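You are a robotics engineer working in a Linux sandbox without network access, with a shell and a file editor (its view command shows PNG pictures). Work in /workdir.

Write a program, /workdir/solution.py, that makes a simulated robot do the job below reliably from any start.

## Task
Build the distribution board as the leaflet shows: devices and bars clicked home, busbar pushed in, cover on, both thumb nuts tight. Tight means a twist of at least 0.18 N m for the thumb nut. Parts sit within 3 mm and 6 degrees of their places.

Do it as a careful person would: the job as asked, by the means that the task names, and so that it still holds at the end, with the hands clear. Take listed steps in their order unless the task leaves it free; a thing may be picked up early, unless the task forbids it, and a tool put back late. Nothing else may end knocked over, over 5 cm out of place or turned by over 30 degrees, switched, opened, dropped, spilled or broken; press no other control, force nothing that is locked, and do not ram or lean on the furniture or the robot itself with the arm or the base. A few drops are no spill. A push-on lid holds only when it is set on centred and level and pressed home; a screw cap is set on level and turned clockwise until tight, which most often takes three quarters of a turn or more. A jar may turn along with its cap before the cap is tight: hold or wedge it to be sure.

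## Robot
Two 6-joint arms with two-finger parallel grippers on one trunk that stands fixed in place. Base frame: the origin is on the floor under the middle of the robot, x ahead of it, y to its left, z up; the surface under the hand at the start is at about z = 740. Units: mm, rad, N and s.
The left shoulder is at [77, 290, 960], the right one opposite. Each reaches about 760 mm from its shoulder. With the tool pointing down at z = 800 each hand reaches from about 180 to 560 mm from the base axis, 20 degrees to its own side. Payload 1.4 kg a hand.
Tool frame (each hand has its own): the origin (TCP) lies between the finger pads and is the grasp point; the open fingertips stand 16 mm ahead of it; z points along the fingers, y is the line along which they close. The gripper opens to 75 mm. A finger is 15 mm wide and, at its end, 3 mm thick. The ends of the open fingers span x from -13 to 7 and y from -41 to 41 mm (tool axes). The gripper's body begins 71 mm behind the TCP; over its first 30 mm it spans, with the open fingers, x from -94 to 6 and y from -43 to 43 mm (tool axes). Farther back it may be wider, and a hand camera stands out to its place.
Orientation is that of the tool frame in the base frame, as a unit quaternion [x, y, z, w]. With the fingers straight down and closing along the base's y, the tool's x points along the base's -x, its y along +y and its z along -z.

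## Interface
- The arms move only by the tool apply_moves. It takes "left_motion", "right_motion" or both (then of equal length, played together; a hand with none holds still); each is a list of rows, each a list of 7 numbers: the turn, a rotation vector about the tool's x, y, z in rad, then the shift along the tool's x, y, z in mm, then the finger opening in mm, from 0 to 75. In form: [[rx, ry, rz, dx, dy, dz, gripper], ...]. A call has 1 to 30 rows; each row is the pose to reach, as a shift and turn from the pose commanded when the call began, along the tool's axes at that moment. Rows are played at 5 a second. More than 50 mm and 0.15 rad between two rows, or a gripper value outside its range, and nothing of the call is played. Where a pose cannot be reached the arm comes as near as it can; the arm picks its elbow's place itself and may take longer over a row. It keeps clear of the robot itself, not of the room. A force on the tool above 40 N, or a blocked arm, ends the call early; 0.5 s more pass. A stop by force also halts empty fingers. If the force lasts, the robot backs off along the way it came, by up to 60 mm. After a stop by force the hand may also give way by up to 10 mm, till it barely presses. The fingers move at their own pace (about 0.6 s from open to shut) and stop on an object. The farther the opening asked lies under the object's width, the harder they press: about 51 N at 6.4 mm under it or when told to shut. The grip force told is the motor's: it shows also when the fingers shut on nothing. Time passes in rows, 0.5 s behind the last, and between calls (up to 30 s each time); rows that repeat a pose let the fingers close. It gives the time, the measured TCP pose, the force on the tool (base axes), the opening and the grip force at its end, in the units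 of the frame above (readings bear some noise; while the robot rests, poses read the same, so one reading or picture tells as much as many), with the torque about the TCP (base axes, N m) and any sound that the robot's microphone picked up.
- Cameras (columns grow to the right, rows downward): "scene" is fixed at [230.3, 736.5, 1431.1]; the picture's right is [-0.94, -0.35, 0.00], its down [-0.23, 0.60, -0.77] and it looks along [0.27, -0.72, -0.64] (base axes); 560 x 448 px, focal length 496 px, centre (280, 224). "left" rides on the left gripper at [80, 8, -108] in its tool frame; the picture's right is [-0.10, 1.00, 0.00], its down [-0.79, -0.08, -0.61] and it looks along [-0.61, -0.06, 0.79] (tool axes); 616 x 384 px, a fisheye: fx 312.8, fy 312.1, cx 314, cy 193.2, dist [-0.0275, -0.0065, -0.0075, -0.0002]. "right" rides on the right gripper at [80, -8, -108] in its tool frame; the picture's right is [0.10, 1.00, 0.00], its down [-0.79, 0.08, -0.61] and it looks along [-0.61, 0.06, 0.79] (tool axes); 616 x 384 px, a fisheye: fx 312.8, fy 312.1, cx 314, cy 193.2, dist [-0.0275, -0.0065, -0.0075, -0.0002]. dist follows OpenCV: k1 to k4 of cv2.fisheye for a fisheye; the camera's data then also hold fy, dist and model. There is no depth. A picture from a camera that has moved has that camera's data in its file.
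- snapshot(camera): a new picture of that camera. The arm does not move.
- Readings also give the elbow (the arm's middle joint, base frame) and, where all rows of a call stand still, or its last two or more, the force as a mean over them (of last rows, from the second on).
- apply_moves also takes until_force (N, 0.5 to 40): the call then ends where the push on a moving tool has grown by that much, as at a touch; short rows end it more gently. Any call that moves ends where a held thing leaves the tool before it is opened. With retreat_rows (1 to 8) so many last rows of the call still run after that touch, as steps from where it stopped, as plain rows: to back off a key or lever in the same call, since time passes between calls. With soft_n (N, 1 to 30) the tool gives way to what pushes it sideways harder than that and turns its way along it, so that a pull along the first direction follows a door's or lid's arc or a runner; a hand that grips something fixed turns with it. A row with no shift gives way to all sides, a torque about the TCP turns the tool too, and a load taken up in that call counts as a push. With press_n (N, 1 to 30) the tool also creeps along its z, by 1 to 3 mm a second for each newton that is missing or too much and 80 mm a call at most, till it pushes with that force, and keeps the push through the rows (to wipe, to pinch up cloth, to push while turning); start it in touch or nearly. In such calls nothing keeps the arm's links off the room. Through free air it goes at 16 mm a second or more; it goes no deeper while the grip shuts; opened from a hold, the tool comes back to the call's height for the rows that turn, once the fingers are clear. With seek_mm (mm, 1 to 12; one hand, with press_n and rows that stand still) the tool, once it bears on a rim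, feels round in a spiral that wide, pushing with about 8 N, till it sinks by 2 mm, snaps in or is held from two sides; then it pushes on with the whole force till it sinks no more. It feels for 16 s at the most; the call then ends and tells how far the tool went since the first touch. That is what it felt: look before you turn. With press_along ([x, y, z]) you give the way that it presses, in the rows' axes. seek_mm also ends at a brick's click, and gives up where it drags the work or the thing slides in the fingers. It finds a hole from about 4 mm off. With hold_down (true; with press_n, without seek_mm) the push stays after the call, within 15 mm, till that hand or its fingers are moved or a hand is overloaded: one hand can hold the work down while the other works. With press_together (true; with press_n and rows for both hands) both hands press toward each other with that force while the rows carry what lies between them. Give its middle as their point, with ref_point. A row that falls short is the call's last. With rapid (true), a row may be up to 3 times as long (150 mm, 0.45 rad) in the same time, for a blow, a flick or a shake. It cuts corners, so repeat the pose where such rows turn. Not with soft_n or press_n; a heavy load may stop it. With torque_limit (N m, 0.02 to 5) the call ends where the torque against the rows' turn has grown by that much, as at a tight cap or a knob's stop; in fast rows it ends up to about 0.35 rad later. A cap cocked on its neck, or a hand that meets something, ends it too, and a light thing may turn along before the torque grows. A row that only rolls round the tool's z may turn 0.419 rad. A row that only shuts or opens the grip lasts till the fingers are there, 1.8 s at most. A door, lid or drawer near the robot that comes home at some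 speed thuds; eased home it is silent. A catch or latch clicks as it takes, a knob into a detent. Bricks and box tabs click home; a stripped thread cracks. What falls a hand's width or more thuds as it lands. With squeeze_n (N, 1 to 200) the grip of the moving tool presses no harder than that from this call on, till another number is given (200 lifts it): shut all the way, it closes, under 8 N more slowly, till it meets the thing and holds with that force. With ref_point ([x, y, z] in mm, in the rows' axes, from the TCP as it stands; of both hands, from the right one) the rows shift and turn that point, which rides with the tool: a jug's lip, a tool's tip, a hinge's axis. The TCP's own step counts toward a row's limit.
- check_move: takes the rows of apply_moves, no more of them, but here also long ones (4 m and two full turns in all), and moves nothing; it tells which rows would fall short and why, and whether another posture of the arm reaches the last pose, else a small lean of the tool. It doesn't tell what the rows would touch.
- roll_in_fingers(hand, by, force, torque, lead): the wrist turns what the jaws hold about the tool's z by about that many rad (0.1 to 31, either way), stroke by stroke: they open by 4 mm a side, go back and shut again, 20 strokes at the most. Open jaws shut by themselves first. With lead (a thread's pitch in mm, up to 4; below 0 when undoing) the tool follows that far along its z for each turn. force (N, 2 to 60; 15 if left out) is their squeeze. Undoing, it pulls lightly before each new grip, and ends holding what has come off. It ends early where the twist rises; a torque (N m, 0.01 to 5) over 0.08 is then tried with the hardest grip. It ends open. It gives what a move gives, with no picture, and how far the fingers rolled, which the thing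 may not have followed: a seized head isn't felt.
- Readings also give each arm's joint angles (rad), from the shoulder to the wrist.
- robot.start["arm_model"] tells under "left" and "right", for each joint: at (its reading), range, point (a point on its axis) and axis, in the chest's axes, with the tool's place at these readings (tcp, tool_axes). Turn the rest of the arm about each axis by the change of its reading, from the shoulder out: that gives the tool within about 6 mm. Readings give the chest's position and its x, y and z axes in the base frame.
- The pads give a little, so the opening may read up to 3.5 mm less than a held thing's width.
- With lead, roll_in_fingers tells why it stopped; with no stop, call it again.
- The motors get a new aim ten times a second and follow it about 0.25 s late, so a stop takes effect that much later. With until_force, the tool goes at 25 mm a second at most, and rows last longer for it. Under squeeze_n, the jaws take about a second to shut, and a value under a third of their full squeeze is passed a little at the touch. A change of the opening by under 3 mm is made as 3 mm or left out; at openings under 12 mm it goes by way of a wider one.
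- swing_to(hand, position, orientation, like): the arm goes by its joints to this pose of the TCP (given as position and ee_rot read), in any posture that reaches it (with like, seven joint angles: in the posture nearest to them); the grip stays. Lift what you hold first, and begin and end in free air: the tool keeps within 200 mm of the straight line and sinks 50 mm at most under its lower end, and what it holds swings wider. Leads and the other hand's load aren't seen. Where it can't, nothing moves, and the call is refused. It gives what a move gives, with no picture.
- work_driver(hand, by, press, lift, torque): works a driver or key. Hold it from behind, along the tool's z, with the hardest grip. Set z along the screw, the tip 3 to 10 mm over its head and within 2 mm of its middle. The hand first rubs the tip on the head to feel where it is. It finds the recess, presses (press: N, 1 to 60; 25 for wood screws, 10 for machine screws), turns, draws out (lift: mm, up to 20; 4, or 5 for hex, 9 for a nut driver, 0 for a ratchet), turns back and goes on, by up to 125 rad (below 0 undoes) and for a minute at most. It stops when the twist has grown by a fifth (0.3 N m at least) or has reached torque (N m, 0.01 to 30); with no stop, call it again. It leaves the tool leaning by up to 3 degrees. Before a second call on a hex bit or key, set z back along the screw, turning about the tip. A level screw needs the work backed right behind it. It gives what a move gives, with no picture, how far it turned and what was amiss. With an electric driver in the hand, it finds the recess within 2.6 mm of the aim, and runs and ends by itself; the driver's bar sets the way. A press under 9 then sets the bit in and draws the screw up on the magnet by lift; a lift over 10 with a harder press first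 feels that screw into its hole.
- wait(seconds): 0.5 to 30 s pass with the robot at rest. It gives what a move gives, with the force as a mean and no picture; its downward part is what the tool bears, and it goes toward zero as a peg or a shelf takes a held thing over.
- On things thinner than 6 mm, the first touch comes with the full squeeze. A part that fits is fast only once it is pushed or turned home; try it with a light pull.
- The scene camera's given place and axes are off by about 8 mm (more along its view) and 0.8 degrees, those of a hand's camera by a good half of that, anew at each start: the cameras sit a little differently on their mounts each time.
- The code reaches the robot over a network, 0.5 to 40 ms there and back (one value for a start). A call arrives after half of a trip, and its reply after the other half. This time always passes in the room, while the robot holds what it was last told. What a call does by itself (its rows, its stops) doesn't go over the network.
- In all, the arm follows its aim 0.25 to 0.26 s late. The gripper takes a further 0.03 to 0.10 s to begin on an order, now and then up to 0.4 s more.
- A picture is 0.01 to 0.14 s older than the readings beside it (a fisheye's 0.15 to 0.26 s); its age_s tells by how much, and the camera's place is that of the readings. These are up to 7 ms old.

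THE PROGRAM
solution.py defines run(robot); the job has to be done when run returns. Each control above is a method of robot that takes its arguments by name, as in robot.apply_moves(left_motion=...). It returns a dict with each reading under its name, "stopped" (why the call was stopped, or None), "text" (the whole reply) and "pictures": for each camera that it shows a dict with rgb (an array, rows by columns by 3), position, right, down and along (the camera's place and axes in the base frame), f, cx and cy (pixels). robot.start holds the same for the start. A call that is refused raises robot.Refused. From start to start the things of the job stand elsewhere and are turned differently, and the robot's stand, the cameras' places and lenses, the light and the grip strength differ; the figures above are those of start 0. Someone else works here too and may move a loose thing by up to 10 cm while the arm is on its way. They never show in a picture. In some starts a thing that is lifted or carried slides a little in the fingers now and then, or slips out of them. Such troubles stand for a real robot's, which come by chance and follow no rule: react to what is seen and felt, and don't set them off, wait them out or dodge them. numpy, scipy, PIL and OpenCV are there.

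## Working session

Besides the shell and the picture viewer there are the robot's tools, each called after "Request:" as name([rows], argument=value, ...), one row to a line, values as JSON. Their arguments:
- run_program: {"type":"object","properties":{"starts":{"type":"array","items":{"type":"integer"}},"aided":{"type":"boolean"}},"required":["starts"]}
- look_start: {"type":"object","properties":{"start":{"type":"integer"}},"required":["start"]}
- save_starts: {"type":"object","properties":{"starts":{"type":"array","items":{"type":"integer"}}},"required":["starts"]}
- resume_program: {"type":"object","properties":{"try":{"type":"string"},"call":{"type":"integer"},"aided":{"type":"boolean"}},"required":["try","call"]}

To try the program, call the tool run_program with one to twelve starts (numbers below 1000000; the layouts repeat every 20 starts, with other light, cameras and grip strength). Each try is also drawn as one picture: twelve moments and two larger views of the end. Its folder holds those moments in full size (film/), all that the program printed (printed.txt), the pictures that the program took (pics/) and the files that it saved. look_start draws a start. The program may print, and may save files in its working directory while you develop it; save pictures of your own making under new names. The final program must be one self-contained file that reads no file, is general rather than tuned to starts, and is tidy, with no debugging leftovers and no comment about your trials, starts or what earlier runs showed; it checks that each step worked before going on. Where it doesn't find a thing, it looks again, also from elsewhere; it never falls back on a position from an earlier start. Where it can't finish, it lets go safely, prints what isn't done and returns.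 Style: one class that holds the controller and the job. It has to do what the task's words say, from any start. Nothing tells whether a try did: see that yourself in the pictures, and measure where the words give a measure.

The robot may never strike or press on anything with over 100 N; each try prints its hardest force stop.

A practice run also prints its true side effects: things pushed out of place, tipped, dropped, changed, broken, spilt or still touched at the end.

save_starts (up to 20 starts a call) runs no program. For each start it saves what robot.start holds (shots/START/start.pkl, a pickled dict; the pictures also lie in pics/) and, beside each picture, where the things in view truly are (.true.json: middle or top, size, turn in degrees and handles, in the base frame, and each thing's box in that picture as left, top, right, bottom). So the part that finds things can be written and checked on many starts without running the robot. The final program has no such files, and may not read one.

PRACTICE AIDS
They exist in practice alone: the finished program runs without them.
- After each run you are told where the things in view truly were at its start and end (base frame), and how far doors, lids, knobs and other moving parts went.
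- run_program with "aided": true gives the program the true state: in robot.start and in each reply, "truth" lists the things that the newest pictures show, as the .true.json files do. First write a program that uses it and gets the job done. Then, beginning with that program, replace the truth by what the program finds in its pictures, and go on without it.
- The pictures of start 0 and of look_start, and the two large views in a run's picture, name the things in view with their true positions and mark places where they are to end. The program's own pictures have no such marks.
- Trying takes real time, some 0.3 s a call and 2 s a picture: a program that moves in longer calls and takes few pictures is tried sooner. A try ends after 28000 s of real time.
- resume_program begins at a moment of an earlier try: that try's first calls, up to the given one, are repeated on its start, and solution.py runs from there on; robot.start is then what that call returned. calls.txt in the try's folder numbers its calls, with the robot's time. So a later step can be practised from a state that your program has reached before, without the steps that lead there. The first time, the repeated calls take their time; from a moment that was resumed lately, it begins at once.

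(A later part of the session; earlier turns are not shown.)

```bash
cd /workdir; cat src/e_detect.py src/f_hunt.py
```

```text
# ---------------------------------------------------------------- telling paints apart


def balanced(rgb, clear):
    """A smoothed picture whose exposure and colour cast give the table its usual colour."""
    smooth = cv2.GaussianBlur(rgb.astype(np.float32), (0, 0), 0.6)
    warmth = tones(smooth[clear])[:, 1:].sum(1)
    table = np.median(smooth[clear][warmth >= min(0.45, np.percentile(warmth, 98))], 0)
    return smooth * np.float32(COLOURS["table"] / (table + 1))


def paint_looks():
    """The tones of each paint on a side and on a top, and matrices that scale a miss by their spread."""
    colours = np.array(list(COLOURS.values()))
    expected = tones([colours * (0.71, 0.62, 0.51) + 4, colours * (1.04, 0.98, 0.93) + 28])
    expected[:, 0] = PAINT_TONES[0]
    hue, along = np.linalg.norm(expected[..., 1:], axis=-1), unit(expected * (0, 1, 1))
    spreads = (0.28, 0.07, 0.04) + hue[..., None] * (0, 0.2, 0.05)
    spreads[:, 0] = 0.3, 0.06, 0.025
    return expected, np.float32(np.stack([X + 0 * along, along, np.cross(X, along)], -2) / spreads[..., None])


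LIT_TONES, TONE_SCALES = paint_looks()
TONE_PEAKS = np.abs(np.linalg.det(TONE_SCALES))


def likelihood(tone, paint, top):
    miss = np.einsum("...ij,...j->...i", TONE_SCALES[top, paint], tone - LIT_TONES[top, paint])
    return TONE_PEAKS[top, paint] / (1 + dot(miss, miss) / 6) ** 4.5


# ---------------------------------------------------------------- searching the table
# All views are laid over each other on a grid; a top face shows in the same place only on the layer at its height.

CELL, LAYER, FAR = 4.0, 7, 500.0
GRID = np.stack(np.meshgrid(np.arange(100, 900, CELL), np.arange(-760, 760, CELL), [TABLE_TOP], indexing="ij"), -1)[:, :, 0]


def covers(view, points):
    """Pixels of points in the base frame, and which of them the view shows near enough."""
    points = carry(inverse(view.camera), points)
    pixels = project(view.lens, points)
    return pixels, in_sight(view, pixels) & (np.linalg.norm(points, axis=-1) < FAR)


def paint_maps(views, layer):
    """For each paint, how clearly it shows at one height above each cell of the grid."""
    maps, count = np.zeros((len(PAINTS), *GRID.shape[:2]), np.float32), np.full(GRID.shape[:2], 0.5)
    for view in views:
        pixels, shown = covers(view, GRID + layer * LAYER * Z)
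        if shown.any():
            tone = tones(sample(view.smooth, pixels[shown]))
            chances = np.array([likelihood(tone, paint, 1) for paint in range(len(PAINTS))])
            maps[:, shown] += chances / (chances.max(0) + 2)
            count += shown
    maps /= count
    maps[1:] = np.sqrt(maps[1:]) - maps[0]
    maps[0] = np.minimum(2 * maps[0], 1)
    return maps


def pattern(form, stance):
    """A shape from above: places, layers, paints and weights of spots on it and on the table around it.
    The first spot lies deepest inside its outline."""
    corners = carry(stance, form.corners)[..., :2].reshape(-1, 2)
    xs, ys = np.meshgrid(*(np.arange(low - 10, high + 10, 2.0) for low, high in zip(corners.min(0), corners.max(0))))
    spots = np.c_[xs.ravel(), ys.ravel(), np.zeros(xs.size)]
    directions = unit(spots - 9000 * Z)
    reach, paint, _ = cast(form, shift(z=-9000) @ stance, directions)
    inside, outside = (ndimage.distance_transform_edt(mask.reshape(xs.shape)).ravel() for mask in (reach < np.inf, reach == np.inf))
    on, around = (rows[(np.arange(count) * 0.618 % 1 * len(rows)).astype(int)]
                  for rows, count in ((np.flatnonzero(inside), 60), (np.flatnonzero((outside > 2) & (outside < 4.5)), 30)))
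    on[0] = inside.argmax()
    layers = np.round((9000 + reach[on] * directions[on, 2]) / LAYER).astype(int)
    weights = np.bincount(paint[on])[paint[on]] ** -0.5
    return Record(spots=spots[np.r_[on, around]], layers=np.r_[layers, [0] * 30], paints=np.r_[paint[on], [0] * 30],
                  weights=np.r_[weights / weights.sum(), [1 / 60] * 30])


def scan(maps, wanted, cells, yaws):
    """How well a pattern fits with its first spot on each of some cells, and the pose that fits best there."""
    turns = np.array([turn(Z, yaw) @ shift(*-wanted.spots[0]) for yaw in yaws])
    scores = []
    for pose in turns:
        steps = np.round(carry(pose, wanted.spots) / CELL).astype(int)
        offsets = np.c_[wanted.layers, wanted.paints, steps[:, :2]] @ maps.strides // maps.itemsize
        scores.append(maps.take(cells[:, None] + offsets, mode="wrap") @ wanted.weights)
    poses = turns[np.argmax(scores, 0)]
    poses[:, :3, 3] += GRID.reshape(-1, 3)[cells]
    return np.max(scores, 0), poses


def likely_parts(maps, sort, cells, count):
    """For each stance and each quarter of the turns, some separate places where a sort of part fits best."""
    for stance in sort.stances:
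        wanted = pattern(sort.form, stance)
        for first in range(0, 360 // min(len(sort.twins), 4) if stance[2, 2] > 0.9 else 360, 90):
            scores, poses = scan(maps, wanted, cells, range(first, first + 90, 10))
            middles = poses @ stance @ np.r_[sort.middle, 1]
            for _ in range(count):
                best = scores.argmax()
                if scores[best] > 0.5:
                    yield Record(sort=sort, pose=poses[best] @ stance)
                scores[np.linalg.norm(middles - middles[best], axis=1) < 22] = 0


def table_outline(maps):
    """The corners of the table top, as far as it was seen."""
    patches = ndimage.label(maps[0, 0] > 0.9)[0]
    largest = patches == np.bincount(patches[patches > 0]).argmax()
    return cv2.convexHull(np.float32(GRID[largest][:, :2]))


def within(outline, points):
    """How far inside an outline some points lie."""
    return np.array([cv2.pointPolygonTest(outline, (float(x), float(y)), True) for x, y, _ in points])


def find_leaflet(maps):
    """The pose of the leaflet, from the straight edge along which it stands on the table."""
    spots = np.array([(x, y, 0) for x in (0, -8) for y in np.arange(-200, 201, 10)]
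                     + [(x, y * side, 0) for y in (202, 220) for x in range(4, 44, 4) for side in (-1, 1)])
    inside = (spots[:, 0] >= 0) & (np.abs(spots[:, 1]) < 210)
    wanted = Record(spots=np.vstack([(-4, 0, 0), spots]), layers=[0] * (len(spots) + 1), paints=[0] * (len(spots) + 1),
                    weights=np.r_[0, np.where(inside, -1, 1)] / inside.sum())
    scores, poses = scan(maps, wanted, np.flatnonzero((GRID[..., 0] > 620) & (np.abs(GRID[..., 1]) < 350)), range(-25, 26))
    return poses[scores.argmax()]


# ---------------------------------------------------------------- weighing a guess


def views_of(views, point, count):
    """The nearest views that show a point; if none does, the nearest of all."""
    views = sorted(views, key=lambda view: np.linalg.norm(view.camera[:3, 3] - point))
    return [view for view in views if covers(view, point)[1]][:count] or views[:1]


def colour_gain(view, form, pose, others, stride=1):
    """How much better a shape explains a view's colours than what lies behind it, and the area in which it shows.
    Each square millimetre adds about 1 to the gain where the paint is right, and -1 where the table shows."""
    into = inverse(view.camera)
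    corners = project(view.lens, carry(into @ pose, form.corners.reshape(-1, 3)))
    ranges = (np.arange(max(low, 0), min(high + 1, size), stride)
              for low, high, size in zip(corners.min(0).astype(int), corners.max(0), view.lens.size))
    pixels = np.stack(np.meshgrid(*ranges), -1).reshape(-1, 2).astype(int)
    pixels = pixels[in_sight(view, pixels)]
    directions = rays(view.lens, pixels)
    reach, paint, normal = cast(form, into @ pose, directions)
    hit = np.isfinite(reach)
    behind, backdrop, facing, _ = cast_scene([(other, into @ place) for other, place in others], directions[hit])
    tone, up = tones(view.smooth[pixels[hit, 1], pixels[hit, 0]]), view.camera[2, :3]
    area = (reach[hit] < behind + 2) * (stride * reach[hit] / view.lens.focal[0]) ** 2
    own, rival = likelihood(tone, paint[hit], (normal[hit] @ up > 0.7) * 1), likelihood(tone, backdrop, (facing @ up > 0.7) * 1)
    return np.array([area @ np.log((own + 2) / (rival + 2)) / 4.5, area.sum()])


def grounded(sort, pose):
    """The nearest pose in which a part rests on the table."""
    stance = max(sort.stances, key=lambda candidate: candidate[2, :3] @ pose[2, :3])
    spin = pose[:3, :3] @ stance[:3, :3].T
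    rested = turn(Z, np.degrees(np.arctan2(spin[1, 0] - spin[0, 1], spin[0, 0] + spin[1, 1]))) @ stance
    return shift(*(carry(pose, sort.middle) - carry(rested, sort.middle))[:2], TABLE_TOP) @ rested


def resting(sort, pose):
    return np.less(apart(grounded(sort, pose), pose), (5, 8)).all()


def settled(sort, pose):
    return grounded(sort, pose) if resting(sort, pose) else pose


def middle_of(part):
    return carry(part.pose, part.sort.middle)


def leeway(sort, pose, millimetres, degrees):
    """The firmness of a loose part. One that rests on the table may be elsewhere on it, but stays level with it."""
    spreads = ((millimetres, millimetres, 1.5), (0.3, 0.3, degrees)) if resting(sort, pose) else (min(millimetres, 3), 3)
    return firmness(inverse(pose) @ shift(*carry(pose, sort.middle)), *spreads)


def glance(guess, views, others):
    """A quick measure of how well a guess explains the colours in some views."""
    gains = [colour_gain(view, guess.sort.form, guess.pose, others, 3) for view in views_of(views, middle_of(guess), 4)]
    guess.gain, area = np.mean(gains, 0)
    return guess.gain / (area + 1)


def examine(guess, views, others):
    """Fits a guess to each view that shows it. Gives a part with the shares of its colours and edges that were found."""
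    sort, views = guess.sort, views_of(views, middle_of(guess), 8)
    pose = settled(sort, guess.pose)
    fits = [fit_pose([view], sort.form, pose, (8, 5, 3, 2), others, leeway(sort, pose, 6, 6), pose) for view in views]
    gain, area = np.mean([colour_gain(view, sort.form, fit.pose, others) for view, fit in zip(views, fits)], 0)
    step = np.median([untwist(inverse(pose) @ fit.pose) for fit in fits], 0)
    pose = grounded(sort, pose @ twist(step)) if resting(sort, pose) else pose @ twist(step)
    return Record(sort=sort, pose=pose, gain=gain, colours=gain / (area + 1),
                  edges=np.average([fit.score for fit in fits], weights=[fit.count for fit in fits]),
                  sights=[(view, fit.pose) for view, fit in zip(views, fits)])


def plausible(part):
    return part.edges > 0.3 and part.colours > 0.15


def mark_evidence(view, pose):
    """Above zero where a view shows yellow or green on a mark at a pose, and below where it should but does not."""
    pixels, shown = covers(view, carry(pose, list(itertools.product(range(-4, 5, 2), (-1.5, 0, 1.5), (-1, 0, 1)))))
    tone = tones(sample(view.smooth, pixels))
    tint = np.sort(np.clip(np.minimum(tone[:, 2], 1) - tone[:, 1], 0, 0.6))[-10:].mean()
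    return shown.all() * max(unit(view.camera[:3, 3] - pose[:3, 3]) @ pose[:3, 2], 0) * (tint - 0.15)


def identify(part, sorts, others):
    """Gives a part the sort and the way round, among those with its outline, that its views show best.
    Tells by how much that way round leads."""
    mark, options = part.sort.mark, []
    for sort in {sort.name: sort for sort in sorts if np.allclose(sort.form.high, part.sort.form.high)}.values():
        for flip in mark.flips if mark else [UPRIGHT]:
            evidence = sum(colour_gain(view, sort.form, pose @ flip, others)[0] / 400
                           + (mark_evidence(view, pose @ flip @ mark.pose) if mark else 0) for view, pose in part.sights)
            options.append((evidence, sort, flip))
    options.sort(key=lambda option: -option[0])
    evidence, part.sort, flip = options[0]
    part.pose, part.sights = settled(part.sort, part.pose @ flip), [(view, pose @ flip) for view, pose in part.sights]
    return evidence - options[1][0] if mark else np.inf


def clash(form, pose, other, place):
    """Whether two shapes take up the same room."""
    if apart(pose, place)[0] > 500:
        return False
    return any(gaps(outer, carry(step, (inner.corners + inner.centre[:, None]).reshape(-1, 3) / 2)).min() < -1
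               for inner, outer, step in ((form, other, inverse(place) @ pose), (other, form, inverse(pose) @ place)))


def detect(views, maps, cells, wanted, known):
    """Finds parts of the wanted sorts among known things: the largest first, each against the rivals for its place."""
    found, wanted = [], list(wanted)
    for count in (3, 6, 12):
        others = known + [(part.sort.form, part.pose) for part in found]
        free = cells[gaps(solids_of(others), GRID.reshape(-1, 3)[cells] + 6 * Z).min(1) > 5]
        guesses = [guess for sort in {sort.name: sort for sort in wanted}.values() for guess in likely_parts(maps, sort, free, count)
                   if not any(clash(sort.form, guess.pose, *other) for other in others) and glance(guess, views, others) > 0.15]
        guesses.sort(key=lambda guess: -guess.gain)
        while guesses:
            first = guesses[0]
            rivals = [guess for guess in guesses if guess is first or guess.gain > 0.5 * first.gain
                      and clash(guess.sort.form, guess.pose, first.sort.form, first.pose)][:8]
            best = max((examine(guess, views, others) for guess in rivals), key=lambda part: part.gain * part.edges)
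            if best.edges > 0.2:
                identify(best, wanted, others)
                best = examine(best, views, others)
            guesses = [guess for guess in guesses if not any(guess is rival for rival in rivals)]
            SEEN.append(Record(**{**vars(best), "sights": [0] * len(best.sights)}))  # dev
            if plausible(best):
                found.append(best)
                others.append((best.sort.form, best.pose))
                wanted.pop([sort is best.sort for sort in wanted].index(True))
                guesses = [guess for guess in guesses if any(sort is guess.sort for sort in wanted)
                           and not clash(guess.sort.form, guess.pose, *others[-1])]
    return found
SEEN = []  # dev


def heights(items, spots):
    """How high some shapes rise above spots on the table."""
    eye = spots.mean(0) + 3e4 * Z
    reach = cast_scene([(form, shift(*-eye) @ pose) for form, pose in items], unit(spots - eye))[0]
    return np.maximum(np.linalg.norm(spots - eye, axis=1) - reach, 0)


def top_spot(form, pose):
    """A flat place on top of a shape, near its middle."""
    steps = np.array(list(itertools.product(range(-40, 41, 2), range(-40, 41, 2), [0])))
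    spots = steps + (*carry(pose, (form.low + form.high) / 2)[:2], TABLE_TOP)
    rise = heights([(form, pose)], spots)
    rough = ndimage.morphological_gradient(rise.reshape(41, 41), 6).ravel()
    best = np.where(rise > 0, rough + np.linalg.norm(steps, axis=1) / 20, np.inf).argmin()
    return spots[best] + rise[best] * Z
# ---------------------------------------------------------------- finding a part that fell and may lie any way


def skin(form, dice, count=120):
    """Spots spread evenly over the outside of a shape, with their normals and paints."""
    areas = (form.half.prod(1)[:, None] / form.half).ravel()
    index, axis = np.divmod(dice.choice(len(areas), 6 * count, p=areas / areas.sum()), 3)
    local = dice.uniform(-1, 1, (len(index), 3))
    outward = np.sign(local) * np.eye(3)[axis]
    local = np.where(outward, outward, local) * form.half[index]
    points, normals = (np.einsum("nij,nj->ni", form.axes[index], vectors) for vectors in (local, outward))
    points += form.centre[index]
    outside = np.flatnonzero(gaps(form, points + 0.05 * normals).min(1) > 0)[:count]
    return Record(points=np.float32(points[outside]), normals=np.float32(normals[outside]), paints=form.paint[index[outside]])


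def surprises(view, known):
    """At every other pixel, the range of the known things, and how much better than they each paint explains the colour."""
    tone = tones(view.smooth[::2, ::2])
    directions = rays(view.lens, 2 * np.indices(tone.shape[:2])[::-1].reshape(2, -1).T)
    reach, paint = (values.reshape(tone.shape[:2]) for values in
                    cast_scene([(form, inverse(view.camera) @ pose) for form, pose in known], directions)[:2])
    chances = np.array([np.maximum(likelihood(tone, k, 0), likelihood(tone, k, 1)) for k in range(len(PAINTS))])
    expected = np.max([chance * ndimage.maximum_filter(paint == k, 3) for k, chance in enumerate(chances)], 0)
    return Record(view=view, reach=reach, gains=np.float32(np.log((chances + 2) / (expected + 2)) * view.clear[::2, ::2]))


def hunt(views, part, known):
    """Likely poses, near where it was last, of a part that has come to lie on or among known things."""
    sort, dice = part.sort, np.random.default_rng(len(views))
    spots, pictures = skin(sort.form, dice), [surprises(view, known) for view in views]
    spots.points -= np.float32(sort.middle)
    corner = np.array([*middle_of(part)[:2] - 300, TABLE_TOP])
    floor = TABLE_TOP + heights(known, corner + 2 * np.indices((300, 300, 1)).reshape(3, -1).T).reshape(300, 300)

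    def merits(poses):
        """Lets poses of the part's middle down till they touch, and tells how well they explain the views; flat is likelier."""
        turns = np.float32(poses[:, :3, :3].transpose(0, 2, 1))
        points, normals = spots.points @ turns + np.float32(poses[:, None, :3, 3]), spots.normals @ turns
        cells = np.clip((points - corner) // 2, 0, 299).astype(int)
        rise = (floor[cells[..., 0], cells[..., 1]] - points[..., 2]).max(1)
        poses[:, 2, 3] += rise
        points[..., 2] += rise[:, None]
        total = 0
        for picture in pictures:
            sight = points - np.float32(picture.view.camera[:3, 3])
            reach = np.linalg.norm(sight, axis=-1)
            pixels = np.round(project(picture.view.lens, sight @ np.float32(picture.view.camera[:3, :3])) / 2).astype(int)
            row, column = (np.clip(pixels[..., 1 - k], 0, picture.reach.shape[k] - 1) for k in (0, 1))
            facing = np.maximum(-dot(normals, sight), 0) / reach * (reach < picture.reach[row, column] + 8)
            total += (facing * picture.gains[spots.paints, row, column]).mean(1)
        return total / len(pictures) + 0.2 * (poses[:, 2, :3] ** 6).max(1)

    def scattered(poses, count, millimetres, radians):
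        poses = np.repeat(poses, count, 0)
        steps = dice.normal(size=(len(poses), 5)) * (np.arange(len(poses)) % count > 0)[:, None]
        poses[:, :2, 3] += millimetres * steps[:, :2]
        poses[:, :3, :3] = Rotation.from_rotvec(radians * steps[:, 2:]).as_matrix() @ poses[:, :3, :3]
        return poses

    def best(poses, count):
        return poses[merits(poses).argsort()[::-1][:count]]

    last = (part.pose @ shift(*sort.middle))[None]
    poses = best(scattered(last, 8000, 90, 3), 100)
    for millimetres in (15, 8):
        poses = best(scattered(poses, 40, millimetres, 3), 100)
    poses = np.vstack([poses[:30], best(scattered(last, 2000, 20, 0.25), 6)])
    for scale in 0.78 ** np.arange(12):
        families = scattered(poses, 60, 7 * scale, 0.45 * scale)
        poses = families[merits(families).reshape(-1, 60).argmax(1) + 60 * np.arange(len(poses))]
    chosen = []
    for pose in best(poses, len(poses)) @ shift(*-sort.middle):
        if not any(np.less(apart(pose @ twin, other), (8, 20)).all() for other in chosen for twin in sort.twins):
            chosen.append(pose)
    return chosen[:8]


def detect_fallen(views, part, known):
    """A lost part as some views show it, in any pose, or None."""
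    guesses = []
    for pose in hunt(views_of(views, middle_of(part) * (1, 1, 0) + TABLE_TOP * Z, 6), part, known):
        firm = firmness(shift(*part.sort.middle), 5, 10)
        fit = fit_pose(views_of(views, carry(pose, part.sort.middle), 6), part.sort.form, pose, (8, 6, 4, 3, 3), known, firm)
        guesses.append(examine(Record(sort=part.sort, pose=fit.pose), views, known))
    SEEN.extend(guesses)  # dev
    solids = solids_of(known + [(TABLE, np.eye(4))])
    found = max(guesses, key=lambda guess: guess.gain * guess.edges
                * (gaps(solids, carry(guess.pose, part.sort.form.points[::3])).min() > -4))
    identify(found, [part.sort], known)
    found = examine(found, views, known)
    return found if plausible(found) else None
```

```bash
cd /workdir; cat src/m_job.py src/n_find.py
```

```text
# ---------------------------------------------------------------- the controller

DOWN = turn(Y, 180)
SKEWS = (0, -12, 12, -24, 24)  # degrees by which closing fingers may turn a part that is hard to reach
STRETCH = 138.0  # how far the aim may lie from the tool before the arm counts as blocked
FLEX = 0.8  # how far the arm bends, unseen by its readings, under a light touch
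TIGHT = 0.45  # N m on a thumb nut: what is asked, and what the joints' friction may add to the reading
REGRIP = 6.0  # the cost of setting a part down and taking it anew
# Where the left hand takes pictures of the table: x, y, heading and lean. The right hand mirrors them.
STATIONS = [(280, 100, 0, 0), (280, 260, 0, 0), (520, 160, 90, 20), (560, 360, 120, 20), (260, 460, 15, 0),
            (400, 520, -60, 0), (440, 400, -90, 20), (520, 440, -90, 20), (560, 240, -120, 20)]
# How it looks at a place from several sides: the slopes of its line of sight toward x and y, and the distance.
LOOKS = [(0.5, -0.3, 350), (0.9, -0.8, 300), (0.9, 0.1, 300), (0.2, 0.4, 290), (0, -0.4, 280), (0.2, -1.0, 280),
         (-0.5, -0.6, 280), (-0.6, 0.2, 280), (0.1, 0.9, 280)]


def aimed_cameras(target, direction, distance, spins):
    """Camera poses, at several spins, that look along a direction and show a target clear of the shut fingers."""
    ahead = unit(np.asarray(direction, float))
    across = unit(np.cross(ahead, Y if abs(ahead[1]) < 0.9 else X))
    sight = frame(np.c_[across, np.cross(ahead, across), ahead], target - distance * ahead)
    return np.array([sight @ turn(Z, spin) @ turn(X, -19) for spin in spins])


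def skewed(tools, degrees):
    """Tool poses turned about the upright through their pads."""
    turned = turn(Z, degrees) @ tools
    turned[..., :3, 3] += ((tools - turned) @ np.r_[PAD, 1])[..., :3]
    return turned


class BoardBuilder:
    """Drives the two arms and builds the distribution board."""

    def __init__(self, robot):
        self.robot = robot
        self.reading = robot.start
        self.arms = [self.new_arm("right", -1), self.new_arm("left", 1)]
        self.board = shift(500, -50, TABLE_TOP + PLATE) @ turn(Z, -90)
        self.leaflet = (LEAFLET_STAND, shift(665, -50, TABLE_TOP))
        self.unsure = True
        self.loose = []
        self.lost = []
        self.mounted = []
        self.outline = None
        self.mishaps = []
        self.clicks = 0

    def new_arm(self, name, side):
        start = self.robot.start
        picture = start["pictures"][name]
        arm = Record(name=name, side=side, errors=np.zeros(len(ERROR_SPREAD)), sightings=[], held=None, grip=np.eye(4),
                     chain=chain_of(start["arm_model"][name], np.array(start["chest position"])), trim=np.zeros(6),
                     opening=min(start[name + "_width"], 75), lens=lens_of(picture), doubt=1.0, parked=False)
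        arm.aim = self.read_pose(arm)
        axes = np.transpose([picture[key] for key in ("right", "down", "along")])
        arm.mount = inverse(arm.aim) @ frame(axes, picture["position"])
        arm.balls = hand_balls(arm.mount[:3, 3])
        return arm

    # ---- readings

    def note(self, reply):
        self.reading = {**self.reading, **reply}
        self.clicks += any(line.startswith("heard") and ("snap" in line or "click" in line) for line in reply["text"].splitlines())

    def read(self, arm, what):
        return np.array(self.reading[f"{arm.name}_{what}"], float)

    def read_pose(self, arm):
        return frame(Rotation.from_quat(self.read(arm, "ee_rot")).as_matrix(), self.read(arm, "position"))

    def angles(self, arm):
        return angles_of(arm.chain, self.read_pose(arm))

    def tool(self, arm):
        return true_pose(arm.chain, arm.errors, self.angles(arm))

    def pose(self, arm):
        """The pose of the held part, or else of the tool."""
        return self.tool(arm) @ inverse(arm.grip)

    def posture(self, arm, pose):
        """The motor angles that give the held part, or else the tool, a pose."""
        return motor_angles(arm.chain, arm.errors, pose @ arm.grip)

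    # ---- moving

    def play(self, arm, path, openings=None, **options):
        """Plays rows of motor angles; tells whether they all ran."""
        poses = tool_pose(arm.chain, np.array(path))
        openings = np.broadcast_to(arm.opening if openings is None else openings, len(poses))
        for first in range(0, len(poses), 24):
            batch = slice(first, first + 24)
            steps = untwist(inverse(arm.aim) @ poses[batch])
            rows = np.c_[steps[:, 3:], steps[:, :3], openings[batch]].tolist()
            self.note(self.robot.apply_moves(**{arm.name + "_motion": rows}, **options))
            arm.aim, arm.opening = poses[batch][-1], rows[-1][-1]
            self.log_move(arm, rows, options)  # dev
            if self.reading["stopped"] or "out of reach" in self.reading["text"]:
                arm.aim, arm.doubt = self.read_pose(arm), 1.0
                return False
        return True

    def hold(self, arm, rows=1, opening=None):
        return self.play(arm, [angles_of(arm.chain, arm.aim)] * rows, opening)

    def rows_along(self, arm, postures, step):
        """Spaces rows along a list of postures so that the tool goes about a step per row."""
        poses = tool_pose(arm.chain, postures)
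        moves = untwist(inverse(poses[:-1]) @ poses[1:])
        effort = np.maximum(np.linalg.norm(moves[:, :3], axis=1), 340 * np.linalg.norm(moves[:, 3:], axis=1)) / step
        total = np.r_[0, np.cumsum(effort + 1e-6)]
        marks = np.linspace(0, total[-1], int(total[-1]) + 2)[1:]
        return np.stack([np.interp(marks, total, column) for column in postures.T], 1)

    def aim_at(self, arm, angles, step=12.0, **options):
        return self.play(arm, self.rows_along(arm, np.linspace(angles_of(arm.chain, arm.aim), angles, 9), step), **options)

    def glide(self, arm, pose, step=12.0, **options):
        """Moves a short way, keeping the correction that the last settling found."""
        return self.aim_at(arm, self.posture(arm, pose) + arm.trim, step, **options)

    def servo(self, arm, pose):
        """Glides to a pose, corrects the aim for the joints' friction, and returns how far off the pose was."""
        if not self.glide(arm, pose):
            return np.full(3, 99.0)
        arm.trim = np.clip(arm.trim + 0.7 * (self.posture(arm, pose) - self.angles(arm)), -0.04, 0.04)
        self.log("servo", self.pose(arm)[:3, 3] - pose[:3, 3], untwist(inverse(pose) @ self.pose(arm))[3:] * 57.3)  # dev
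        return self.pose(arm)[:3, 3] - pose[:3, 3]

    def settle(self, arm, pose, tolerance, tries=6):
        """Moves a short way through free air, as closely as asked."""
        for _ in range(tries):
            miss = np.linalg.norm(self.servo(arm, pose) * (1, 1, 0.6))
            if not tolerance < miss < 50:
                break
        return miss < tolerance + 3

    def bearing(self, arm, pose, force, point=(0, 0, 0)):
        """The motor angles that aim for a pose, and so far beyond it that a point of what is carried exerts a force there."""
        angles = self.posture(arm, pose)
        return angles + aim_beyond(arm.chain, arm.errors, angles, carry(inverse(arm.grip), point), force)

    def push(self, arm, pose, force, point=(0, 0, 0), step=24.0):
        """Bears on something at a pose; tells whether the whole force could be had."""
        angles = self.posture(arm, pose) + arm.trim
        beyond = self.bearing(arm, pose, force, point) + arm.trim - angles
        stretch = apart(*tool_pose(arm.chain, np.array([angles, angles + beyond])))[0]
        beyond *= STRETCH / max(stretch, STRETCH)
        return self.aim_at(arm, np.clip(angles + beyond, *arm.chain.limits + [[0.02], [-0.02]]), step) and stretch < STRETCH

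    def furniture(self):
        return [(TABLE, np.eye(4)), (TRUNK, np.eye(4)), self.leaflet] + [(CLUTTER, np.eye(4))] * self.unsure

    def fixtures(self, mounted=None):
        return [(BOARD, self.board)] + [(part.sort.form, self.board @ part.seat) for part in mounted or self.mounted]

    def things(self, without=None, mounted=None):
        return self.fixtures(mounted) + [(part.sort.form, part.pose) for part in self.loose if part is not without]

    def obstacles(self, without=None, mounted=None):
        return solids_of(self.furniture() + self.things(without, mounted))

    def gap(self, arm, angles, solids, balls):
        """The clearance of the arm, with balls that ride on its tool, at some motor angles."""
        return min(clearance(solids, carry_balls(true_pose(arm.chain, arm.errors, angles), balls)),
                   clearance(solids, arm_balls(arm.chain, angles + arm.errors[:6])))

    def riding_balls(self, arm, openings):
        """Balls on the hand, with its fingers at some openings, and on what it holds."""
        if not arm.held:
            return np.vstack([arm.balls] + [finger_balls(round(opening))[::3] for opening in openings])
        points = carry(inverse(arm.grip), arm.held.sort.form.points[::4])
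        return np.vstack([arm.balls, finger_balls(arm.width)[::3], np.c_[points, 0 * points[:, 0]]])

    def route(self, arm, goal, opening):
        """Postures that rise, cross over what is in the way and descend, with their clearances, or None."""
        start, solids = angles_of(arm.chain, arm.aim), self.obstacles()
        balls = [self.riding_balls(arm, openings) for openings in (np.linspace(arm.opening, opening, 4), [arm.opening], [opening])]
        ends = np.array([self.gap(arm, start, solids, balls[1]), self.gap(arm, goal, solids, balls[2])])
        heights = tool_pose(arm.chain, np.array([start, goal]))[:, 2, 3]
        for margin, rise in itertools.product((18, 8, 2.5) if ends[1] > 0 else (), (0, 20, 45, 75, 110, 150, 200, 260)):
            tops = [self.raised(arm, angles, heights.min() + rise - height) for angles, height in zip((start, goal), heights)]
            legs = [self.rows_along(arm, np.linspace(*leg, 21), 14) for leg in (tops, (start, tops[0]), (tops[1], goal))]
            room = []
            for leg, riding, needed in zip(legs, balls, [max(margin, 8), *np.minimum(ends - 2, margin)]):
                room.append(list(itertools.takewhile(lambda gap: gap > needed,
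                                                     (self.gap(arm, angles, solids, riding) for angles in leg))))
                if len(room[-1]) < len(leg):
                    break
            else:
                return [legs[1], legs[0], legs[2]], np.concatenate([room[1], room[0], room[2]])
        self.log("NO ROUTE", ends)  # dev
        return None

    def travel(self, arm, goal, opening=None):
        """Moves to a posture, slowly where it is tight; the fingers move only where they are clear."""
        if arm.parked and not all(other.parked or self.park(other) for other in self.arms):
            return False
        opening = arm.opening if opening is None else opening
        route = self.route(arm, goal, opening)
        if route is None:
            return False
        (rising, crossing, sinking), room = route
        postures = np.vstack([angles_of(arm.chain, arm.aim), rising, crossing, sinking])
        steps = ndimage.minimum_filter1d(np.clip(2.4 * room - 10, 12, 42), 3)
        path = self.rows_along(arm, postures, steps)
        risen, crossed = (np.abs(path - leg[-1]).sum(1).argmin() for leg in (rising, crossing))
        if opening != arm.opening:
            path = np.insert(path, [crossed] * max(0, 4 - crossed + risen), path[crossed], axis=0)
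        arm.trim, arm.parked = np.zeros(6), False
        if not self.play(arm, path, np.where(np.arange(len(path)) > risen, opening, arm.opening)):
            if "robot's body" in self.reading["text"]:
                self.play(arm, [angles_of(arm.chain, shift(35) @ arm.aim)])
            return False
        self.trust_reading(arm)
        return True

    def trust_reading(self, arm):
        """A stop leaves the commanded pose unknown; it is learnt again from the mean of readings in free air."""
        arm.aim = arm.aim @ twist(arm.doubt * untwist(inverse(arm.aim) @ self.read_pose(arm)))
        arm.doubt /= 1 + arm.doubt

    def raised(self, arm, angles, rise):
        """A posture with the tool higher up, drawn in and turned as far as the joints demand."""
        if rise <= 0:
            return angles
        pose = shift(z=rise) @ tool_pose(arm.chain, angles)
        inward = unit((arm.chain.foot - pose[:3, 3]) * (1, 1, 0))
        for drawn in range(0, 200, 5):
            higher = angles_of(arm.chain, shift(*drawn * inward) @ pose)
            if higher[2] > 0.35:
                break
        return np.clip(higher, arm.chain.limits[0] + 0.04, arm.chain.limits[1] - 0.04)

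    def park(self, arm):
        rest = motor_angles(arm.chain, arm.errors, shift(250, 470 * arm.side, 980) @ DOWN)
        arm.parked = arm.parked or any(self.travel(arm, rest) for _ in range(3))
        return arm.parked

    # ---- looking

    def snap(self, arm):
        """Takes a picture with a hand's camera, once the arm has come to rest."""
        self.hold(arm)
        reply = self.robot.snapshot(camera=arm.name)
        self.note(reply)
        opening = float(self.read(arm, "width"))
        clear = gripper_mask(arm.lens, arm.mount, opening)
        view = Record(arm=arm, lens=arm.lens, opening=opening, angles=self.angles(arm), camera=self.tool(arm) @ arm.mount,
                      smooth=balanced(reply["pictures"][arm.name]["rgb"], clear), clear=clear)
        self.log_view(view, reply)  # dev
        return view

    def look_at(self, arm, target, direction, distance):
        """Takes a picture of a point from a direction, or returns None where the arm cannot."""
        tools = aimed_cameras(np.asarray(target, float), direction, distance, range(0, 360, 12)) @ inverse(arm.mount)
        postures = motor_angles(arm.chain, arm.errors, tools)
        postures = postures[slack(arm.chain, postures) > 0.08]
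        solids, balls = self.obstacles(), np.vstack([arm.balls, finger_balls(0)[::3]])
        for angles in sorted(postures, key=lambda posture: np.abs(posture - self.angles(arm)).max()):
            if self.gap(arm, angles, solids, balls) > 20 and self.travel(arm, angles, 0):
                return self.snap(arm)
        return None

    def sight_board(self, view):
        """Finds the board in a view and refines the arms' calibration with it."""
        arm, best = view.arm, Record(score=0)
        guesses = [self.board] if arm.sightings else []
        for attempt in range(10):
            if attempt == len(guesses):
                guesses += [view.camera @ turn(axis, degrees) @ inverse(view.camera) @ pose
                            for pose in rough_board_poses(view)[:2]
                            for axis, degrees in ((X, 0), (X, 1), (Y, 1), (X, -1), (Y, -1))]
            best = max(best, fit_pose([view], BOARD, guesses[attempt], (14, 10, 7, 5, 3, 2, 2)), key=lambda fit: fit.score)
            if best.score > 0.55:
                break
        self.log("board", arm.name, attempt, best.score, best.pose[:3, 3])  # dev
        if best.score < 0.5:
            return False
        spread = np.linalg.inv(best.firm) + np.linalg.inv(firmness(np.eye(4), 0.7, 0.1))
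        arm.sightings.append((view.angles, inverse(view.camera) @ best.pose, np.linalg.cholesky(np.linalg.inv(spread)).T))
        self.board = calibrate(self.arms, self.board)
        return True

    def find_mount(self, arm):
        """Finds the camera's place on the hand, from pictures of the open and the shut fingers."""
        views = []
        for opening in (75, 0):
            self.travel(arm, motor_angles(arm.chain, arm.errors, shift(300, 400 * arm.side, 950) @ DOWN), opening)
            self.hold(arm, 3)
            views.append(self.snap(arm))
            views[-1].clear = np.ones_like(views[-1].clear)
        nominal = arm.mount  # dev
        arm.mount, score = fit_mount(views, arm.mount)
        self.log("mount", arm.name, score, untwist(inverse(nominal) @ arm.mount) * [1, 1, 1, 57, 57, 57])  # dev
    # ---- finding the parts

    def missing(self):
        """The sorts of the parts that are still needed and whose places are not known."""
        sorts = [sort for sort, _ in LEAFLET[len(self.mounted):]]
        for part in self.loose + [arm.held for arm in self.arms if arm.held]:
            sorts.remove(part.sort)
        return sorts

    def lose(self, part):
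        self.loose = [other for other in self.loose if other is not part]
        self.lost.append(part)
        self.unsure = True

    def readiest_arms(self):
        return sorted(self.arms, key=lambda arm: arm.parked)

    def survey(self, arm, variant=0):
        """Takes pictures of an arm's half of the table from all sides; each variant does so from other places."""
        for x, y, heading, lean in STATIONS:
            tool = (shift(x, y * arm.side, TABLE_TOP + 200) @ turn(Z, heading * arm.side + (0, 35, -35)[variant])
                    @ turn(Y, lean) @ DOWN)
            if self.travel(arm, motor_angles(arm.chain, arm.errors, tool), 0):
                yield self.snap(arm)

    def circle(self, arms, spot, count, nearness=1.0):
        """Takes some pictures of a spot on the table from several sides."""
        views = (self.look_at(arm, (*spot[:2], TABLE_TOP + PLATE), (x, y * arm.side, -1), nearness * distance)
                 for arm in arms for x, y, distance in LOOKS)
        return itertools.islice(filter(None, views), count)

    def confirm(self, part):
        """Looks at the places where a part's mark may be, till it is clear which way round the part lies."""
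        marks = [part.pose @ flip @ part.sort.mark.pose for flip in part.sort.mark.flips] if part.sort.mark else []
        for swing, mark in itertools.product((0, 50, -50), marks):
            margin = identify(part, [part.sort], self.things(without=part))
            self.log("confirm", part.sort.name, margin)  # dev
            if margin > 0.45:
                break
            direction = carry(turn(Z, swing), -mark[:3, 2]) - Z
            for arm in self.readiest_arms() if mark[2, 2] > -0.5 else ():
                view = self.look_at(arm, mark[:3, 3], direction, 220)
                if view:
                    part.sights.append((view, self.refit(part, view).pose))
                    break

    def search(self, views):
        """Checks the known parts that some views show, and looks for the missing ones in them."""
        if not views:
            return
        for view in views:
            view.camera = true_pose(view.arm.chain, view.arm.errors, view.angles) @ view.arm.mount
        maps = np.array([paint_maps(views, layer) for layer in range(12)])
        if self.outline is None:
            self.outline, self.leaflet = table_outline(maps), (LEAFLET_STAND, find_leaflet(maps))
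        for part in self.loose:
            if len(views_of(views, middle_of(part), 3)) == 3 and not plausible(examine(part, views, self.things(without=part))):
                self.log("GONE", part.sort.name, middle_of(part))  # dev
                self.lose(part)
        cells = np.flatnonzero(maps[0, 0] < 0.8)
        cells = cells[within(self.outline, GRID.reshape(-1, 3)[cells]) > 8]
        found = detect(views, maps, cells, self.missing(), [self.leaflet] + self.things())
        self.loose += found
        for part in self.lost:
            if part.sort in self.missing() and len(views_of(views, middle_of(part), 3)) == 3:
                fallen = detect_fallen(views, part, [self.leaflet] + self.things())
                self.log("HUNT", part.sort.name, middle_of(part), [(round(g.edges, 2), round(g.colours, 2)) for g in SEEN[-3:]], fallen is not None)  # dev
                found += [fallen] * bool(fallen)
                self.loose += [fallen] * bool(fallen)
        self.lost = [part for part in self.lost if part.sort in self.missing()]
        self.unsure = bool(self.missing())
        for part in found:
            self.confirm(part)
            part.sights, part.cleared = [], False
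            self.log("FOUND", part.sort.name, middle_of(part), part.pose[2, :3], part.edges, part.colours)  # dev

    def look_round(self):
        """Calibrates both arms on the board, and finds the parts."""
        views = []
        for arm in self.arms:
            self.park(arm)
        for arm in self.arms:
            self.find_mount(arm)
            views += [view for view in self.circle([arm], self.board[:3, 3], 6) if self.sight_board(view)]
            views += self.survey(arm)
        self.log("SURVEYED")  # dev
        self.search(views)

    def find_missing(self):
        """Looks for a lost part, first where it was and then all over; a part that is needed now is sought the longest."""
        views, arms = [], self.readiest_arms()
        rounds = [self.circle(arms, middle_of(part), 6, 0.8) for part in self.lost[-1:]]
        rounds += [itertools.chain(self.circle([arm], self.board[:3, 3], 4), self.survey(arm, variant))
                   for variant in range(3) for arm in arms]
        for number, pictures in enumerate(rounds):
            if self.unsure and number < 3 or LEAFLET[len(self.mounted)][0] in self.missing():
                self.log("SEARCH", number, [sort.name for sort in self.missing()])  # dev
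                views += pictures
                self.search(views)
        self.unsure = False
```

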